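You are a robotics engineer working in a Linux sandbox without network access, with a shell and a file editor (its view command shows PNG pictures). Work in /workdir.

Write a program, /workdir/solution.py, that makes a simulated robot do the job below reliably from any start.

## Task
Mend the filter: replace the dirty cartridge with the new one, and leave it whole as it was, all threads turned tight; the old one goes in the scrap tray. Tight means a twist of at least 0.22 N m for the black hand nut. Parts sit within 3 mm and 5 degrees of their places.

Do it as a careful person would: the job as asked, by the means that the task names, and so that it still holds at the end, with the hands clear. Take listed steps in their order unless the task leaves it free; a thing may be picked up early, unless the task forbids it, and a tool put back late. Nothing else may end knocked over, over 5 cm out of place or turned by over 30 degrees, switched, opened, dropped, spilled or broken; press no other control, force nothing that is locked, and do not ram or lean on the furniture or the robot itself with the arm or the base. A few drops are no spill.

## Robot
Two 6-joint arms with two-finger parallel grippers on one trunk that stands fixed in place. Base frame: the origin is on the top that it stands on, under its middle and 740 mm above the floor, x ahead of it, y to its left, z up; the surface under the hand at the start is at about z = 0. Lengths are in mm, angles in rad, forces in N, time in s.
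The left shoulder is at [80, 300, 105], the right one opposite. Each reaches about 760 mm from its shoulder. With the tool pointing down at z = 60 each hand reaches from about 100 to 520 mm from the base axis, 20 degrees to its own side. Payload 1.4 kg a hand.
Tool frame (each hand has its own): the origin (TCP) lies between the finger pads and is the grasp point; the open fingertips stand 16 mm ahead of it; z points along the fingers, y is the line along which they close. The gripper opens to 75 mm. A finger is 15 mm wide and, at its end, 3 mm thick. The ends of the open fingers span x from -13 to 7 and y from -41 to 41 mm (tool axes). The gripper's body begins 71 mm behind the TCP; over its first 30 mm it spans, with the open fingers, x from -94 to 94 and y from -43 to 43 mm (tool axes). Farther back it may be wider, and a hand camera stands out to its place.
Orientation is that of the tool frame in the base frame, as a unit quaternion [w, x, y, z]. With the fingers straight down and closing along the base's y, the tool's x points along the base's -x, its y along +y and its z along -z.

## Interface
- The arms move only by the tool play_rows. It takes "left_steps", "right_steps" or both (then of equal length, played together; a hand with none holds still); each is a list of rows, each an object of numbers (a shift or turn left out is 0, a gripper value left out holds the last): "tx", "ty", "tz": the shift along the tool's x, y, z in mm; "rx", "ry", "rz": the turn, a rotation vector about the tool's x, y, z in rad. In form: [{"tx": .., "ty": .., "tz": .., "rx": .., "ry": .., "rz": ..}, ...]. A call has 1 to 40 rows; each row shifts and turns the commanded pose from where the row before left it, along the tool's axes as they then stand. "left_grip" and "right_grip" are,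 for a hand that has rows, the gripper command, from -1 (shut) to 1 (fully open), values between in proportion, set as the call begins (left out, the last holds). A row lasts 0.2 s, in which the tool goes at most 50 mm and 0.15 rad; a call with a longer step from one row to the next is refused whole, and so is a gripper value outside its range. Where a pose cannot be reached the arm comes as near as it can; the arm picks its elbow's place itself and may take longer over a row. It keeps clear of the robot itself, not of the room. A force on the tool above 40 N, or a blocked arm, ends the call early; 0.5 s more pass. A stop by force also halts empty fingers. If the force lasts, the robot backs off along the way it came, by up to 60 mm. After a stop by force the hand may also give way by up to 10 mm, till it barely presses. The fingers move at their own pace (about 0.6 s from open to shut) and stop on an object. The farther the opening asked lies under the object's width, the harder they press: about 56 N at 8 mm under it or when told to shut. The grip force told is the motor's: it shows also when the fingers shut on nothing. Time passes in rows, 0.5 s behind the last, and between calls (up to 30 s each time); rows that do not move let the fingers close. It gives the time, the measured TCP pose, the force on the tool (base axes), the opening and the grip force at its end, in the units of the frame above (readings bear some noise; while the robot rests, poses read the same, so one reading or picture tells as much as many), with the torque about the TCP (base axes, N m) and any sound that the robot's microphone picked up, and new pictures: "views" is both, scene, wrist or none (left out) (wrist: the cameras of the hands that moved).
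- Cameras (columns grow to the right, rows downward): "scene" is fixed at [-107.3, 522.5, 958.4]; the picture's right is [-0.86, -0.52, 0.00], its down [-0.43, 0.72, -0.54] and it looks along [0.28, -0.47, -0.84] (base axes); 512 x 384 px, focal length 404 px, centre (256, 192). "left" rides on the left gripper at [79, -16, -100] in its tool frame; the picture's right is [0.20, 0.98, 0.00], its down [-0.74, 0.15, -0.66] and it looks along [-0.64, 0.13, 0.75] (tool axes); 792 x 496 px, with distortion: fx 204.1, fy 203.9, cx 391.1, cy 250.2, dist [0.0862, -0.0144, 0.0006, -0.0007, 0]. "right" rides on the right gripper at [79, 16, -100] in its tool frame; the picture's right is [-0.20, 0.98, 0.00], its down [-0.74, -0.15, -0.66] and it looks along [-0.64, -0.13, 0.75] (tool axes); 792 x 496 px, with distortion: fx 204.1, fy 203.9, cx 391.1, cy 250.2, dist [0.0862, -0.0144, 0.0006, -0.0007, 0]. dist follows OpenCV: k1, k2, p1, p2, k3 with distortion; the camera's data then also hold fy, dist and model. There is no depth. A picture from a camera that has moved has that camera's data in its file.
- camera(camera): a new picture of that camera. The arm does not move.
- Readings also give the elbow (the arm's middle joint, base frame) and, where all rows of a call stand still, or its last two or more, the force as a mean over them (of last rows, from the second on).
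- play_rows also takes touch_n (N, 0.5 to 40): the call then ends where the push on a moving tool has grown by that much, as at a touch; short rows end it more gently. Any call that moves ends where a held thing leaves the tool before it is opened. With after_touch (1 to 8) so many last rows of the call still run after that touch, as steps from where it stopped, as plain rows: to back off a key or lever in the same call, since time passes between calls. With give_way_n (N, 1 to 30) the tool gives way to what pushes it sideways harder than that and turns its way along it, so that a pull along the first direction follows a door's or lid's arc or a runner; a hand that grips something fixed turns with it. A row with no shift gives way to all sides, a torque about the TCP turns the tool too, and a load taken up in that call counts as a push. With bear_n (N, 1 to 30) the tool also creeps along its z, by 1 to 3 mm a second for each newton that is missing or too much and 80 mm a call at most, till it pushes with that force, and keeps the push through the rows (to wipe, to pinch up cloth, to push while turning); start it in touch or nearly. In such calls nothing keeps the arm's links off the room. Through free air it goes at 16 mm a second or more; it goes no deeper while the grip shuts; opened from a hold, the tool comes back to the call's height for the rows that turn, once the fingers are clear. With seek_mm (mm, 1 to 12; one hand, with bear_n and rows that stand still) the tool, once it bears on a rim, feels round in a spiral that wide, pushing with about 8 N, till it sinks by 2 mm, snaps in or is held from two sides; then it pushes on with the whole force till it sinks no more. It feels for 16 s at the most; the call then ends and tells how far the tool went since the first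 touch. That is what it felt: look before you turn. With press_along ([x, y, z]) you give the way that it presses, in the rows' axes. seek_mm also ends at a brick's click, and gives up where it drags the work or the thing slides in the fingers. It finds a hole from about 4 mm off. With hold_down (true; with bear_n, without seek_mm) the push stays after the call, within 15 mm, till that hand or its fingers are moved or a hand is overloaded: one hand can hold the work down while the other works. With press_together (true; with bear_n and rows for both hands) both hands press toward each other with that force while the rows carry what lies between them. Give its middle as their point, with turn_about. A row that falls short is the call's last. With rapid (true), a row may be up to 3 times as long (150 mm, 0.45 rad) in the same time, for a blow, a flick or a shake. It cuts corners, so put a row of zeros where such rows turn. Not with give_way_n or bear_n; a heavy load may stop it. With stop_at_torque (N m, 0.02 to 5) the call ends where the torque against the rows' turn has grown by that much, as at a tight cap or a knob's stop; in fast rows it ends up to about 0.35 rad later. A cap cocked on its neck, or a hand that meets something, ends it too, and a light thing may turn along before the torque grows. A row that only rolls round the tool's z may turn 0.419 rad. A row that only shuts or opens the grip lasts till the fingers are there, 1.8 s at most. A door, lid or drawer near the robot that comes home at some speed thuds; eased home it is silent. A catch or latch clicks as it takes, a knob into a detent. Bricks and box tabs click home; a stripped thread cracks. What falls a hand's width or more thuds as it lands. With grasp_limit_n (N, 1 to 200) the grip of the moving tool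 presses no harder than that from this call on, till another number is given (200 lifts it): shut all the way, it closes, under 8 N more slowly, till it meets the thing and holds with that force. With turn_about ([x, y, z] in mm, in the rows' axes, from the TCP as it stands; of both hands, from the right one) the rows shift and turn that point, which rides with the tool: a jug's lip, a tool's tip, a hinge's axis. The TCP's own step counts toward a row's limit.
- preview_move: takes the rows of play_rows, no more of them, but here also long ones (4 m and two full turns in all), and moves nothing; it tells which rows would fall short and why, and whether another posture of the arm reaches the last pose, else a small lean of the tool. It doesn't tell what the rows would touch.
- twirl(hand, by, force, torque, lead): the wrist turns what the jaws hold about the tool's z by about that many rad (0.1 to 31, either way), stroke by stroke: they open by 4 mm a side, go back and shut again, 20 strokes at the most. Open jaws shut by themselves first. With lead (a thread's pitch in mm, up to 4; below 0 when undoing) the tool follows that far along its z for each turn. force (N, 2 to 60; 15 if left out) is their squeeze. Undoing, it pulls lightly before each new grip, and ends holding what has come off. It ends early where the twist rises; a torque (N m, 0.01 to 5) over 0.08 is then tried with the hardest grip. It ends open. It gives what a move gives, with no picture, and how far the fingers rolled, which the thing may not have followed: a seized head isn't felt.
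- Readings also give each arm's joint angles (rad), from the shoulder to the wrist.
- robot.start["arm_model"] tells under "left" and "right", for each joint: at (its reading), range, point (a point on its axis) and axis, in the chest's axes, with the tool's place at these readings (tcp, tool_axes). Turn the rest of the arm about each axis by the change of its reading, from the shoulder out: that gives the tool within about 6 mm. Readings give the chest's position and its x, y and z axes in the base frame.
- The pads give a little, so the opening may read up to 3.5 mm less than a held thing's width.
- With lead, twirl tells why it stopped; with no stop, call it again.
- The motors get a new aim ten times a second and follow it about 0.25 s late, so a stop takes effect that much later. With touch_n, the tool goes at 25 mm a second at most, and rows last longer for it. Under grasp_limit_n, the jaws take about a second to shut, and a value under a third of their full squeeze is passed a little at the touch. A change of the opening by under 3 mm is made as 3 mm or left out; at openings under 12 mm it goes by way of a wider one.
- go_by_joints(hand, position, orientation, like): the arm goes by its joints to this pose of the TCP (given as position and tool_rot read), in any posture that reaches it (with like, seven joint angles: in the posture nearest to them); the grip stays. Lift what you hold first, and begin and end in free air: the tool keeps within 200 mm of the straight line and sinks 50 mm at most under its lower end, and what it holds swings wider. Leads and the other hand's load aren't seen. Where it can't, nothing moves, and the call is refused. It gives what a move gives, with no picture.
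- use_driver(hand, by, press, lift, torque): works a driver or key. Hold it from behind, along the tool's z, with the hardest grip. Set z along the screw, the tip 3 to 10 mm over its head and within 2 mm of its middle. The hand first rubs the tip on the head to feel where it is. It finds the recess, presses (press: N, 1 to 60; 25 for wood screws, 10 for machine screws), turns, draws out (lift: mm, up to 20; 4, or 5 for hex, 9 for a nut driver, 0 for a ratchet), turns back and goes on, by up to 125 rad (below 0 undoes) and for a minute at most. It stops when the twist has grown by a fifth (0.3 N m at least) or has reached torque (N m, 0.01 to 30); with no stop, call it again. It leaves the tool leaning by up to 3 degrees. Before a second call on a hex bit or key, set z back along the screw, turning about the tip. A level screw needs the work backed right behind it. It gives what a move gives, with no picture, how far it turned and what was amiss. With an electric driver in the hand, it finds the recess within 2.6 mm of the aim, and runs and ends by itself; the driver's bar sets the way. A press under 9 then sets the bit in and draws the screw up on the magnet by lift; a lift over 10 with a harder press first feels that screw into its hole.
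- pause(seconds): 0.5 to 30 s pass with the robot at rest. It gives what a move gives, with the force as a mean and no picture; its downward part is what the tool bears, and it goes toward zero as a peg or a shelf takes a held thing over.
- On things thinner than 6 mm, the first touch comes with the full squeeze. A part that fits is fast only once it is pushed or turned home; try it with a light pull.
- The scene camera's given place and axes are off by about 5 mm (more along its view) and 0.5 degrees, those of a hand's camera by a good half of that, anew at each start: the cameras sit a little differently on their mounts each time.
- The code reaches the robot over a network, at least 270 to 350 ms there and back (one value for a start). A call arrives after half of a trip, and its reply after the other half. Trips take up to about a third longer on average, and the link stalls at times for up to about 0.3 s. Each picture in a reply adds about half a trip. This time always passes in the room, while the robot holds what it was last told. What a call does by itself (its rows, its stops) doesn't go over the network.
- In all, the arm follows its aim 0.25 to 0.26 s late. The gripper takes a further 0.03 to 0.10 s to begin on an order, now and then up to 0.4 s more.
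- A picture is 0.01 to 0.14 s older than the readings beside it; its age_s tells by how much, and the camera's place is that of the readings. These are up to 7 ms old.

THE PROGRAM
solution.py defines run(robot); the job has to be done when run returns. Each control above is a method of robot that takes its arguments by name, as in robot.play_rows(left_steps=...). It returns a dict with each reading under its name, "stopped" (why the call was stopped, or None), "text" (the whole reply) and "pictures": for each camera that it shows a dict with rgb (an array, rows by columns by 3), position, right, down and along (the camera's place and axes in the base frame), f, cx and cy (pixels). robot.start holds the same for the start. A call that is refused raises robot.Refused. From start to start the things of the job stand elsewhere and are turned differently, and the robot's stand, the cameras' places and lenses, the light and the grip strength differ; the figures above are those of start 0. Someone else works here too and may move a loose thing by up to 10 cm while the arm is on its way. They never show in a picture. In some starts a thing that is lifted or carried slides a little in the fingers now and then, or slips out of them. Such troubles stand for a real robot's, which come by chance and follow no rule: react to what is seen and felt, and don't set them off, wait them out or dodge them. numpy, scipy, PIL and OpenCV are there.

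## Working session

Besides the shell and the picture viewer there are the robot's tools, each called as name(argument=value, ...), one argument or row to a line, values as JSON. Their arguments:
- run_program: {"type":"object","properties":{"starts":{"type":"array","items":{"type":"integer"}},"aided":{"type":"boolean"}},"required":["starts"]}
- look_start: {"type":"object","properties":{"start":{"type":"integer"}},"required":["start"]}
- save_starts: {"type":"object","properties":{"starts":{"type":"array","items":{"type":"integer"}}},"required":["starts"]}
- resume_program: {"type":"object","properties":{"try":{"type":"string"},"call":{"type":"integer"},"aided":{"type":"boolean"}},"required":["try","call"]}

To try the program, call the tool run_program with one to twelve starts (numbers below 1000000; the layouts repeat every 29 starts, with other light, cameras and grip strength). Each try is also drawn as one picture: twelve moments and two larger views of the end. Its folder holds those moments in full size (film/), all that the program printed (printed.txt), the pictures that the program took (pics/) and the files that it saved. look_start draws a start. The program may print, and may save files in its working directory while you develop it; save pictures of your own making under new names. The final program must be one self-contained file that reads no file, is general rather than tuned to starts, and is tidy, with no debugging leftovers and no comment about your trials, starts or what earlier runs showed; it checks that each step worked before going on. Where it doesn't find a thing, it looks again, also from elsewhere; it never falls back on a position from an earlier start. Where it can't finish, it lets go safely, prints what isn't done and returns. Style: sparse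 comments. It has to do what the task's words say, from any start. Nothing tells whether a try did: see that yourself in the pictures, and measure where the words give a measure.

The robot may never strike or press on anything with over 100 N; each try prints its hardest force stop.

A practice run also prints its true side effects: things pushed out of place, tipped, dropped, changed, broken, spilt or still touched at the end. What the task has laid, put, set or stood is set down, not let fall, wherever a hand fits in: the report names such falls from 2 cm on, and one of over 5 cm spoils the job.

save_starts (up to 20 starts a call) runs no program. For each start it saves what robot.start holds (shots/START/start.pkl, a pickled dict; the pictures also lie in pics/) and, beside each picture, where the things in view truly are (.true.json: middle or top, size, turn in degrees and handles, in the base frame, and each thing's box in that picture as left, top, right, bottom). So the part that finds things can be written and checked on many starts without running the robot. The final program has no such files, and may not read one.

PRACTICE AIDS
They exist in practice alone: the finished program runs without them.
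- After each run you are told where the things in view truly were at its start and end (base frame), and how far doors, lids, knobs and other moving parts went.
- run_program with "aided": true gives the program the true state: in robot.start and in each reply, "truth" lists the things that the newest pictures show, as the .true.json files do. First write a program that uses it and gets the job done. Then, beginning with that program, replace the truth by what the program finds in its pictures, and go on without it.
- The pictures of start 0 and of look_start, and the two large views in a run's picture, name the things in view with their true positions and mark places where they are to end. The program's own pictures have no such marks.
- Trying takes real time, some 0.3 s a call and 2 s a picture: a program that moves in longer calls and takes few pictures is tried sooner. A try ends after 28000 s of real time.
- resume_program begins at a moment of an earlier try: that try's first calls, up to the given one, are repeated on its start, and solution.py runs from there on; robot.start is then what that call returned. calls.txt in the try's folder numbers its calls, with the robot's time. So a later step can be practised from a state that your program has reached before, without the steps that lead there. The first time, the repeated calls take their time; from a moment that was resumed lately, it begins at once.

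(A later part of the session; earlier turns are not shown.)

```bash
cd /workdir; cat dev/sol.py | sed -n 900,1400p
```

```text
    def park(self, arm):
        self.travel(arm, arm.post(220, 0.55 * arm.outward, 215, rad(25)))

    def withdraw(self):
        """Set down whatever is still held and take the hands clear."""
        for arm in self.arms:
            for ending in (self.put_aside, self.put_straight_down):
                try:
                    if arm.held:
                        ending(arm, arm.held)
                except Trouble as trouble:
                    print(f"Setback in letting go: {trouble}")
        if self.busy:
            self.grip(self.busy, OPEN)
            self.park(self.busy)

    # ------------------------------------------------------------ finding things

    def survey(self):
        for arm in self.arms:
            self.move(arm, frame((-40, 0, 30)) @ arm.goal, arm.post(190, 0, 230, rad(25)), grip=OPEN)
        scene = View(self.robot.start["pictures"]["scene"])
        self.suppose(self.base, self.scan(scene, self.base, np.array([230.0, 0, 0]), 220)[1])
        for arm in sorted(self.arms, key=lambda arm: -arm.distance(self.base.place)):
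            self.use(arm)
            self.calibrate(arm)
            for bearing in (0, 0.9 * arm.outward):
                self.travel(arm, arm.post(175, bearing, 200, rad(17)))
                view = self.picture(arm)
                self.bare |= view.plan(view.wood)
                self.see_tray(view)
                if self.new.pose is None:
                    self.pick_out(arm, view, self.new, arm.foot + polar(200, bearing), 210)
        if self.new.pose is None:
            self.find(self.new)
        if self.tray is None:
            self.find_tray()

    def viewpoint(self, arm, place, back, height, turn, tilt):
        heading = arm.bearing(place) + turn
        pose = aim(place * FLAT + polar(-back, heading, height), heading, rad(tilt))
        return arm.within_reach(pose, arm.post(270, arm.bearing(place), height, rad(30)))

    def calibrate(self, arm):
        """Learn the arm's errors from its fingers and from the filter, seen from several sides."""
        for back, turn in ((70, 0), (120, 0), (90, 0.4), (90, -0.4)):
            self.move(arm, self.viewpoint(arm, self.base.place, back, 250, turn, 27))
            view = self.picture(arm)
            self.adjust(arm, view, None, FIXED, (10, 5, 2.5))
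            if self.lock_on(arm, view) or self.pick_out(arm, view, self.base, self.base.place * FLAT, 220):
                break
        else:
            raise Trouble("the filter was not found")
        for viewpoint in ((20, 210, 0.9, 25), (20, 210, -0.9, 25), (40, 200, 0, 40), (10, 200, 0, 20)):
            self.move(arm, self.viewpoint(arm, self.base.place, *viewpoint))
            view = self.picture(arm)
            self.adjust(arm, view, None, FIXED, (5, 2.5))
            if self.sight(arm, self.base, view):
                self.bare |= view.plan(view.wood)

    def lookouts(self, near):
        """Pictures of the table from many sides, the likeliest first: (arm, view, middle of what it shows)."""
        posts = [(arm, radius, bearing) for arm in self.arms for radius in (175, 270) for bearing in (-1.1, -0.4, 0.4, 1.1)]
        for arm, radius, bearing in sorted(posts, key=lambda p: norm(p[0].foot + polar(p[1] + 20, p[2]) - near * FLAT)):
            self.use(arm)
            self.travel(arm, arm.post(radius, bearing, 200, rad(20)))
            yield arm, self.picture(arm), arm.foot + polar(radius + 20, bearing)

    def find(self, thing):
        near, thing.pose = self.base.place if thing.pose is None else thing.place, None
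        for arm, view, middle in self.lookouts(near):
            if self.pick_out(arm, view, thing, middle, 210):
                return
        raise Trouble(f"the {thing.name} was not found")

    def find_tray(self):
        if not any(self.see_tray(view) for _, view, _ in self.lookouts(self.busy.pose[:3, 3])):
            raise Trouble("the tray was not found")

    # ------------------------------------------------------------ choosing how to stand

    def stance(self, arm, thing, place, tilt):
        """The best heading for holding a thing at place, by room in the joints and round the hand: (merit, heading)."""
        on_rod = norm((place - self.base.place)[:2]) < 20
        posts = self.posts([thing, self.base] if on_rod else [thing])
        sweep = (-1, 0, 1) if on_rod and thing is self.nut else (0,)
        lift = CARRY - place[2] + max(0, thing.grip.slack - 15) if on_rod else 60
        options = []
        for heading in {round(thing.facing(arm.bearing(place) + turn, tilt), 4) for turn in 0.25 * np.arange(-8, 9)}:
            poses = [thing.grasp(place, heading + s, tilt) for s in sweep]
            higher = [raised(pose, lift) for pose in poses]
            if is_plain(tilt):
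                higher.append(arm.midway(poses[0], CARRY + thing.grip.level))
            room, clear = arm.room(*poses, *higher), min(clearance(pose, posts) for pose in poses)
            merit = min(clear, 30) + 5 * min(clear - 10, 0) + 100 * min(room, 0.15) + 3000 * min(room - 0.03, 0)
            options.append((merit - 6 * abs(heading - arm.bearing(place)), heading))
        return max(options)

    def choose(self, thing, places):
        """The arm and the lean that suit holding a thing at all the places: (merit, arm, lean)."""
        options = []
        for arm in sorted(self.arms, key=lambda arm: max(map(arm.distance, places))):
            options += [(min(self.stance(arm, thing, place, tilt)[0] for place in places) - 2 - rank, arm, tilt)
                        for rank, tilt in enumerate(rad(thing.grip.fallen if thing.pitch else thing.grip.standing))]
            best = max(options, key=lambda option: option[0])
            if best[0] > 10:
                break
        return best

    def vacant_spot(self, arm, thing, low):
        """Bare table in the arm's easy reach, well away from all else; for a low way there, close by as well."""
        bare = cv2.morphologyEx(self.bare.astype(np.uint8), cv2.MORPH_CLOSE, np.ones((3, 3)))
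        space = cv2.distanceTransform(bare, cv2.DIST_L2, 5) * CELL
        posts = self.posts([thing])
        spots = []
        for ring, ray in np.ndindex(8 if low else 5, 31):
            spot = arm.foot + polar(210 + 25 * ring, 0.1 * ray - 1.5)
            way = np.linspace(spot, thing.place, 8)[:7 if low else 1, None, :2]
            gaps = norm(posts[:, :2] - way, axis=-1) - posts[:, 2] + 40 * (posts[:, 3] < 40)
            free = space[tuple(((spot - GRID[0, 0])[:2] / CELL).astype(int))]
            swing = abs(wrap(arm.bearing(spot) - arm.bearing(self.base.place)))
            detour = norm((spot - thing.place)[:2]) / 2 if low else 8 * swing + 2 * abs(ring - 2)
            spots.append((2 * min(free, 100) + min(gaps.min(), 130) + 4 * min(gaps.min() - 60, 0) - detour, spot))
        for _, spot in sorted(spots, key=lambda s: -s[0])[:60]:
            merit, heading = self.stance(arm, thing, spot, thing.lean)
            if merit > 15:
                print("spot", spot.round(), round(_), round(merit), "lean", round(np.degrees(thing.lean)), "turn", round(heading - arm.bearing(spot), 2))  # dbg
                return spot, heading
        raise Trouble("there is no free spot on the table")

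    # ------------------------------------------------------------ taking

    def place_of(self, thing):
        return self.base.place + UP * thing.seat if thing in self.base.riders else thing.place

    def take(self, thing, put):
        """Pick a thing up with a grip that suits the way it is to be put, or else for handing it on."""
        if put == self.put_in_tray and self.tray is None:
            self.find_tray()
        mounted = thing in self.base.riders
        self.doubt[30:, 30:] += np.eye(2)
        for _ in range(5):
            place, thing.well_held = self.place_of(thing), put == self.put_aside
            if put != self.put_aside and (thing is self.old or not thing.pitch):
                end = self.tray[:3, 3] if thing is self.old else self.base.place + UP * thing.home
                merit, arm, tilt = self.choose(thing, [place, end])
                thing.well_held = mounted or merit > -20
            if put == self.put_aside or not thing.well_held:
                merit, arm, tilt = self.choose(thing, [place])
            self.use(arm)
            heading = self.stance(arm, thing, place, tilt)[1]
            print("take", thing.name, "pitch", thing.pitch, thing.well_held, arm.side, place.round(), "tilt", np.degrees(tilt).round(), "turn", round(heading - arm.bearing(place), 2), "merit", round(merit), "spout", gaussian_filter1d(self.spout, 2, mode="wrap").argmax())  # dbg
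            if self.approach(arm, thing, heading, tilt):
                break
        else:
            raise Trouble("it does not stay in one place")
        if mounted and thing is self.nut:
            self.unscrew(arm, heading, tilt)
        else:
            self.squeeze(arm, thing)
            self.hold(arm, thing, self.place_of(thing))
        self.move(arm, raised(arm.goal, 20), pace=5)
        self.check_hold(arm)
        if mounted:
            self.settle(arm, thing.carried(self.base.place + UP * thing.place[2], heading_of(arm.pose)), tries=1)
            self.move(arm, thing.carried(self.base.place + UP * CARRY, heading_of(arm.pose)), pace=9)

    def approach(self, arm, thing, heading, tilt):
        """Bring the open fingers round a thing, looking on the way. False if it turns out to stand elsewhere."""
        def target():
            return thing.grasp(self.place_of(thing), heading, tilt)

        top, pitch = self.aloft(arm, target())[2, 3] - target()[2, 3], thing.pitch
        for lift in (top, 40, 0) if top > 70 else (top, 0):
            goal = raised(target(), lift)
            if lift == top:
                self.travel(arm, goal, grip=OPEN)
            elif lift:
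                self.move(arm, goal, pace=18)
            elif self.feel(arm, raised(goal, 3), 10) > 6:
                raise Trouble("the fingers met something on the way down")
            else:
                self.settle(arm, goal, tries=1)
            if not self.sight(arm, self.base if thing in self.base.riders else thing):
                raise Trouble("it is not seen where it stood")
            if thing.pitch != pitch or gap(raised(target(), lift), goal) > (30 if lift else 12):
                return False
        self.settle(arm, target())
        return True

    def squeeze(self, arm, thing, force=None):
        self.grip(arm, 0, grasp_limit_n=force or thing.grip.force)
        if abs(arm.opening - thing.grip.width) > 3:
            self.grip(arm, 0)
        if abs(arm.opening - thing.grip.width) > 4:
            raise Trouble(f"the fingers closed to {arm.opening:.0f} mm")

    def hold(self, arm, thing, place):
        """Note how a thing lies in the shut fingers. A fallen one that has to stand is counted a quarter turn further up."""
        pose = frame(place, UP * (heading_of(arm.pose) - np.pi * (tilt_of(arm.pose) > 0)))
        if thing.pitch and thing is not self.old:
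            pose = pose @ thing.body
            thing.pitch -= 1
            pose = pose @ inv(thing.body)
        thing.in_hand = inv(arm.pose) @ pose
        thing.in_hand[1, 3] -= apply(thing.in_hand @ thing.body, UP * thing.grip.level)[1]
        thing.arm, arm.held, thing.pose, thing.taken, thing.tumbled = arm, thing, pose, thing.in_hand, False
        if thing in self.base.riders:
            self.base.riders.remove(thing)

    # ------------------------------------------------------------ setting down

    def beside_rod(self, arm, thing, toward, heading):
        swing = np.copysign(thing.radius + 30, arm.bearing(toward) - arm.bearing(self.base.place))
        return spin(arm.foot, swing / arm.distance(self.base.place)) @ thing.carried(self.base.place + UP * CARRY, heading)

    def top_up(self, arm, thing):
        """Look at the hold and make up for any slide, so that the thing passes over the rod. Returns the last view."""
        for _ in range(3):
            view = self.picture(arm)
            self.check_hold(arm, view)
            if thing.place[2] > CARRY - 6:
                break
            self.move(arm, self.aloft(arm, arm.goal), pace=9)
        return view

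    def pass_rod(self, arm, goal):
        if self.feel(arm, arm.within_reach(goal, raised(goal, -30)), 8) > 3:
            raise Trouble("it met the rod")

    def carry(self, arm, thing, place, heading):
        if self.near_rod(thing, thing.place):
            self.top_up(arm, thing)
            self.pass_rod(arm, self.beside_rod(arm, thing, place, heading_of(arm.pose)))
        self.travel(arm, thing.carried(place, heading))

    def carry_to_rod(self, arm, thing, heading):
        if not self.near_rod(thing, thing.place):
            beside = self.beside_rod(arm, thing, thing.place, heading)
            self.travel(arm, arm.within_reach(frame(polar(-60, arm.bearing(beside[:3, 3]))) @ beside, beside))
        self.sight(arm, self.base, self.top_up(arm, thing))
        self.pass_rod(arm, thing.carried(self.base.place + UP * CARRY, heading))

    def release(self, arm, thing, place):
        arm.held = None
        thing.stand(place, heading_of(thing.pose))
        self.grip(arm, OPEN)
        self.move(arm, arm.within_reach(raised(arm.goal, 45), arm.goal), pace=10)

    def set_down(self, arm, thing, spot, heading):
        for height in (30, 20):
            if self.feel(arm, thing.carried(spot + UP * height, heading), 10) > 8:
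                raise Trouble("something is in its way")
            if height == 30:
                self.check_hold(arm)
        self.feel(arm, thing.carried(spot - UP * (7 + thing.slide), heading), 5, 3)
        if thing.place[2] > spot[2] + 6:
            raise Trouble("something is under it")
        self.release(arm, thing, thing.place * FLAT + UP * spot[2])
        if not self.sight(arm, thing):
            raise Trouble("it does not stand where it was put")

    def put_aside(self, arm, thing):
        low = thing.pose[2, 2] < 0.85 or not is_plain(thing.lean)
        spot, heading = self.vacant_spot(arm, thing, low)
        if low:
            self.move(arm, arm.within_reach(raised(arm.goal, 40), arm.goal), pace=9)
            if self.feel(arm, thing.carried(spot + UP * 45, heading), 12, 10) > 8:
                raise Trouble("something is in its way")
        else:
            self.carry(arm, thing, spot + UP * 60, heading)
        self.set_down(arm, thing, spot, heading)

    def put_straight_down(self, arm, thing):
        self.feel(arm, raised(arm.goal, -thing.place[2] - 7 - thing.slide), 5)
        self.release(arm, thing, thing.place * FLAT)

    def put_in_tray(self, arm, thing):
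        for _ in range(3):
            planned = self.tray[:3, 3]
            heading = self.stance(arm, thing, planned, thing.lean)[1]
            self.carry(arm, thing, planned + UP * 100, heading)
            view = self.picture(arm)
            self.check_hold(arm, view)
            if not self.see_tray(view):
                break
            if norm(self.tray[:3, 3] - planned) < 30:
                self.move(arm, thing.carried(self.tray[:3, 3] + UP * 50, heading), pace=12)
                return self.set_down(arm, thing, self.tray[:3, 3], heading)
        self.tray = None
        raise Trouble("the tray is not where it was")

    def line_up(self, arm, thing, heading, levels):
        """Lower a held part over the rod by stages, looking and correcting at each."""
        def over(level):
            return thing.carried(self.base.place + UP * level, heading)

        self.doubt[30:, 30:] += np.eye(2)
        for level in levels:
            if level == CARRY:
                self.carry_to_rod(arm, thing, heading)
            elif self.feel(arm, over(level), 8) > 4 and thing.place[2] > self.base.place[2] + level + 3:
                raise Trouble("it caught on the way down")
            for _ in range(3):
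                view = self.picture(arm)
                if not (self.check_hold(arm, view) and (self.sight(arm, self.base, view) or level == CARRY)):
                    raise Trouble("it is not seen over the filter")
                off = gap(arm.pose, over(level))
                self.settle(arm, over(level), 1.0, 0.4)
                if off < 8:
                    break
        return over

    def put_on_base(self, arm, thing):
        heading = self.stance(arm, thing, self.base.place + UP * thing.home, thing.lean)[1]
        levels = (CARRY, 68, 43) if thing is self.housing else (CARRY, 55)
        for _ in range(4):
            over = self.line_up(arm, thing, heading, levels)
            self.feel(arm, over(thing.home - 5), 6, 2)
            if thing.place[2] < self.base.place[2] + thing.home + 4:
                break
            levels = levels[-1:]
        else:
            raise Trouble("it does not go home")
        self.release(arm, thing, thing.place)
        self.mount(thing, thing.home)
        level = self.level_on_rod(arm, thing, thing.home + 1)
        if level is None or level > thing.home + 3.5:
            thing.seat = level or thing.home
            raise Trouble("it does not sit on its seat")

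    # ------------------------------------------------------------ the nut

    def on_thread(self, heading, tilt):
        return self.nut.grasp(self.base.place + UP * self.nut.seat, heading, tilt)

    def stroke(self, arm, tilt, end, rate, lead=PITCH, pull=0, **options):
        """Turn the hand about the rod to the heading end, following the thread. Returns whether it was stopped."""
        start = end + wrap(heading_of(arm.goal) - end)
        angles = np.linspace(start, end, int(abs(end - start) / rate) + 2)[1:]
        poses = [raised(self.on_thread(a, tilt), (a - start) * lead / (2 * np.pi)) for a in angles]
        stopped = self.play(arm, poses + [raised(poses[-1], pull)] * (3 if pull else 0), **options)
        self.nut.seat += wrap(heading_of(arm.pose) - start) * lead / (2 * np.pi)
        return stopped

    def regrip(self, arm, tilt, heading, look, force=None):
        """Let go of the nut, swing back and take it again."""
        self.grip(arm, 47)
        self.stroke(arm, tilt, heading, 0.13, lead=0)
        if look:
            level = self.level_on_rod(arm, self.nut, self.nut.seat)
            print("nut level", self.nut.seat, level)  # dbg
            if level is not None:
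                self.nut.seat += np.clip(level - self.nut.seat, -1.5, 1.5) / 2
        self.settle(arm, self.on_thread(heading, tilt), 1.5, 1, 1)
        self.squeeze(arm, self.nut, force)

    def comes_away(self, arm):
        """After a light pull: whether the nut went up with the hand."""
        return arm.pose[2, 3] - self.on_thread(0, tilt_of(arm.pose))[2, 3] > 3

    def unscrew(self, arm, heading, tilt):
        for count in range(45):
            self.regrip(arm, tilt, heading - 1, look=count % 5 == 4, force=None if count else 45)
            if self.stroke(arm, tilt, heading + 1, 0.12, pull=4.5):
                raise Trouble("it does not turn")
            if self.comes_away(arm):
                self.hold(arm, self.nut, self.base.place + UP * (arm.pose[2, 3] - self.base.place[2] - self.nut.grip.level))
                return
        raise Trouble("it does not come off")

    def start_thread(self, arm, heading):
        """Set the held nut on the rod's end and turn it till the thread holds it."""
        nut, levels = self.nut, (CARRY, ROD_TOP + 5)
        for _ in range(5):
            over = self.line_up(arm, nut, heading + 1, levels)
            self.feel(arm, over(ROD_TOP - 3), 4, 1)
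            level = ROD_TOP - 2
            turns = [spin(self.base.place, -a) @ over(level - a * PITCH / (2 * np.pi)) for a in np.linspace(0, 2, 21)]
            self.play(arm, turns)
            low = nut.place[2]
            self.play(arm, [raised(turns[-1], low - self.base.place[2] - level + 5)] * 3)
            print("thread", low, nut.place[2] - low)  # dbg
            if nut.place[2] < low + 2.6:
                self.play(arm, [raised(turns[-1], 1.5)] * 2)
                return self.mount(nut, ROD_TOP - 0.5)
            self.move(arm, raised(arm.goal, 3), pace=3)
            levels = levels[-1:]
        raise Trouble("its thread does not catch")

    def screw_on(self, arm, nut):
        tilt = np.clip(nut.lean, *rad([15, 28]))
        heading = self.stance(arm, nut, self.base.place + UP * ROD_TOP, tilt)[1]
        self.start_thread(arm, heading)
        for count in range(45):
            self.regrip(arm, tilt, heading + 1, look=count % 5 == 0)
            stopped = self.stroke(arm, tilt, heading - 1, 0.1, stop_at_torque=0.15)
            if (stopped or nut.seat < nut.home - 0.5) and self.tighten(arm, tilt, heading):
                break
        else:
            raise Trouble("it does not get tight")
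        self.grip(arm, OPEN)
        self.move(arm, raised(arm.goal, 25), pace=10)
        level = self.level_on_rod(arm, nut, nut.home)
        print("final level", level)  # dbg
        if level is None or level > nut.home + 3.5:
            raise Trouble("it is not down on the housing")

    def tighten(self, arm, tilt, heading):
        """Turn on by small steps till the twist is there. False if the nut still runs."""
        self.grip(arm, 47)
        self.stroke(arm, tilt, heading + 0.8, 0.13, lead=0)
        self.stroke(arm, tilt, heading + 0.5, 0.1, lead=0)
        friction = np.clip(arm.moment[2], 0.02, 0.15)
        self.squeeze(arm, self.nut, 45)
        twists = [0]
        for angle in heading + np.arange(0.45, -0.8, -0.05):
            self.play(arm, [self.on_thread(angle, tilt)] * 3)
            twists.append(arm.moment[2] - friction)
            if min(twists[-2:]) > TWIST:
                print(f"The nut is tight at about {twists[-1]:.2f} N m")
                return True
            if len(twists) > 8 and max(twists[-3:]) < 0.12:
                break
        return False


def run(robot):
    job = Job(robot)
    try:
        job.mend()
    except Trouble as trouble:
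        print(f"Gave up, as {trouble}. Not done: {', '.join(name for *_, name in job.steps)}.")
    else:
        print("The filter is mended.")
    try:
        job.withdraw()
    except Trouble as trouble:
        print(f"The hands may not be clear, as {trouble}.")
```

```bash
cd /workdir; cat dev/exp.py; cat dev/wrap.py; ls runs/018_start4 runs/018_start10; cat solution.py
```

```text
import sol
from wrap import *
PLAN=[('new',2),('nut',4),('housing',2),('old',2)]
class Job(Job):
    sab=0
    def travel(s,arm,goal,**o):
        if arm.held and s.sab:
            s.sab=0; t=arm.held
            a=arm.midway(s.aloft(arm,arm.goal),s.cruising(arm)); s.move(arm,s.aloft(arm,arm.goal),a,pace=18)
            spot=arm.foot+polar(260,s.rng.uniform(-.1,.4)*arm.outward+(0.9 if arm.outward>0 else 0))
            b=arm.midway(t.carried(spot,arm.bearing(spot)),s.cruising(arm)); 
            c=spin(arm.foot,s.rng.choice([-.25,.25]))@b
            s.move(arm,c,pace=18)
            s.play(arm,s.path(arm,arm.goal,b,18)[:2]); 
            arm.held=None; t.arm=None
            s.play(arm,s.path(arm,arm.goal,spin(c[:3,3],0)@b@inv(c)@b,18),grip=OPEN); arm.anchor()
            s.call(arm,[{}]*5)
            print('#### DROPPED',t.name,s.robot.truths.get(TN[t.name]))
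            raise Trouble('dropped on purpose')
        return super().travel(arm,goal,**o)
    def mend(s):
        s.rng=np.random.default_rng(int(abs(s.arms[0].reading[0,3])*10))
        s.survey()
        for name,n in PLAN:
            t=getattr(s,name)
            for k in range(n):
                s.sab=1; print('==== DROP TEST',name,k,'call',s.robot.n)
                try: s.transfer(t,s.put_aside)
                except Trouble as e: print('#### FAILED',e); break
                print('#### RESULT',s.robot.truths.get(TN[t.name]))
sol.Job=Job
def run(robot): sol.run(Rec(robot))
import numpy as np, cv2, os, pickle, glob, time, traceback, sys
import sol
from sol import *
from harness import Rec,getlog,End,unpack
TN={'filter':'clear filter housing','housing':'clear filter housing','nut':'black hand nut','new cartridge':'cartridge','dirty cartridge':'dirty cartridge'}
Base=sol.Job
class Job(Base):
    out='dbg'
    def call(s,arm,rows,**a):
        r=super().call(arm,rows,**a)
        if 'views' not in a:
            P=arm.pose; o={k.replace(arm.side+'_',''):round(v,2) for k,v in a.items()}
            print(s.robot.n,'t%.0f'%r['time'],arm.side[0],len(rows),o or '','p',P[:3,3].round(1),'h%.2f'%wrap(heading_of(P)-arm.bearing(P[:3,3])),'F',arm.force,'M',arm.moment,'w',arm.opening,r[arm.side+'_grip_force'],(r['stopped'] or '')[:110],*[l for l in r['text'].split('\n') if not l.startswith(('left','right','time','chest','stopped in'))])
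        return r
    def debug(s,view,thing,targets,miss,match,surprise,pose):
        name=thing.name if thing else 'fingers'
        t=s.robot.truths.get(TN.get(name))
        print(s.robot.n,'  see',name,'n',len(miss),'match %.2f med %.2f surprise %.0f'%(match,np.median(abs(miss)),surprise),'at',pose[:3,3].round(1),'tilt',np.degrees(pose[:2,2]).round(1),*(['truth',t['centre'],t['foot_top_z'][0],t['tilt']] if t and thing else []),'FAIL' if match<.55 or surprise>60 else '')
        os.makedirs(s.out,exist_ok=True)
        c=np.clip((targets.min(0)+targets.max(0))/2,(130,130),(662,366)).astype(int)-130
        im=view.picture['rgb'][c[1]:c[1]+260,c[0]:c[0]+260]
        im=cv2.resize((255*(im/255.)**.7).astype(np.uint8),None,fx=2,fy=2,interpolation=cv2.INTER_CUBIC)
        for u,m in zip(targets,miss): cv2.circle(im,tuple(((u-c+.5)*2).astype(int).tolist()),1,(0,255,0) if abs(m)<.9 else (255,0,0),-1)
        im=np.ascontiguousarray(im[::-1,::-1]); cv2.putText(im,'%d %s %.2f'%(s.robot.n,name,match),(5,20),0,.7,(255,0,255),2)
        cv2.imwrite('%s/%03d_%s.jpg'%(s.out,s.robot.n,name.replace(' ','_')),im[...,::-1])
    def mark(s):
        print('==== STEP',s.steps[0][2],'call',s.robot.n)
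        if s.robot.robot is None: return
        r=s.robot; s.robot=None
        pickle.dump((s,r.n,r.truths),open(f'ck_{6-len(s.steps)}.pkl','wb')); s.robot=r
sol.Job=Job
def run(robot):
    sol.run(Rec(robot))
def resume(robot,run,k):
    s,n,t=pickle.load(open(glob.glob(f'/workdir/runs/{run}*/ck_{k}.pkl')[0],'rb'))
    s.robot=Rec(robot); s.robot.n=n; s.robot.truths=t; s.survey=lambda:None
    del s.survey; Job.survey=lambda s:None
    sol.Job=lambda r:s
    sol.run(robot)
if __name__=='__main__':
    Job.out='/tmp/dbg'
    try: sol.run(Rec(None,getlog(sys.argv[1])))
    except End: print('END OF LOG')
runs/018_start10:
calls.txt
dbg
film
film.png
log.pk
pics
printed.txt
solution.py

runs/018_start4:
calls.txt
dbg
film
film.png
log.pk
pics
printed.txt
solution.py
import sys
sys.path.insert(0,'/workdir/dev')
from exp import run
```

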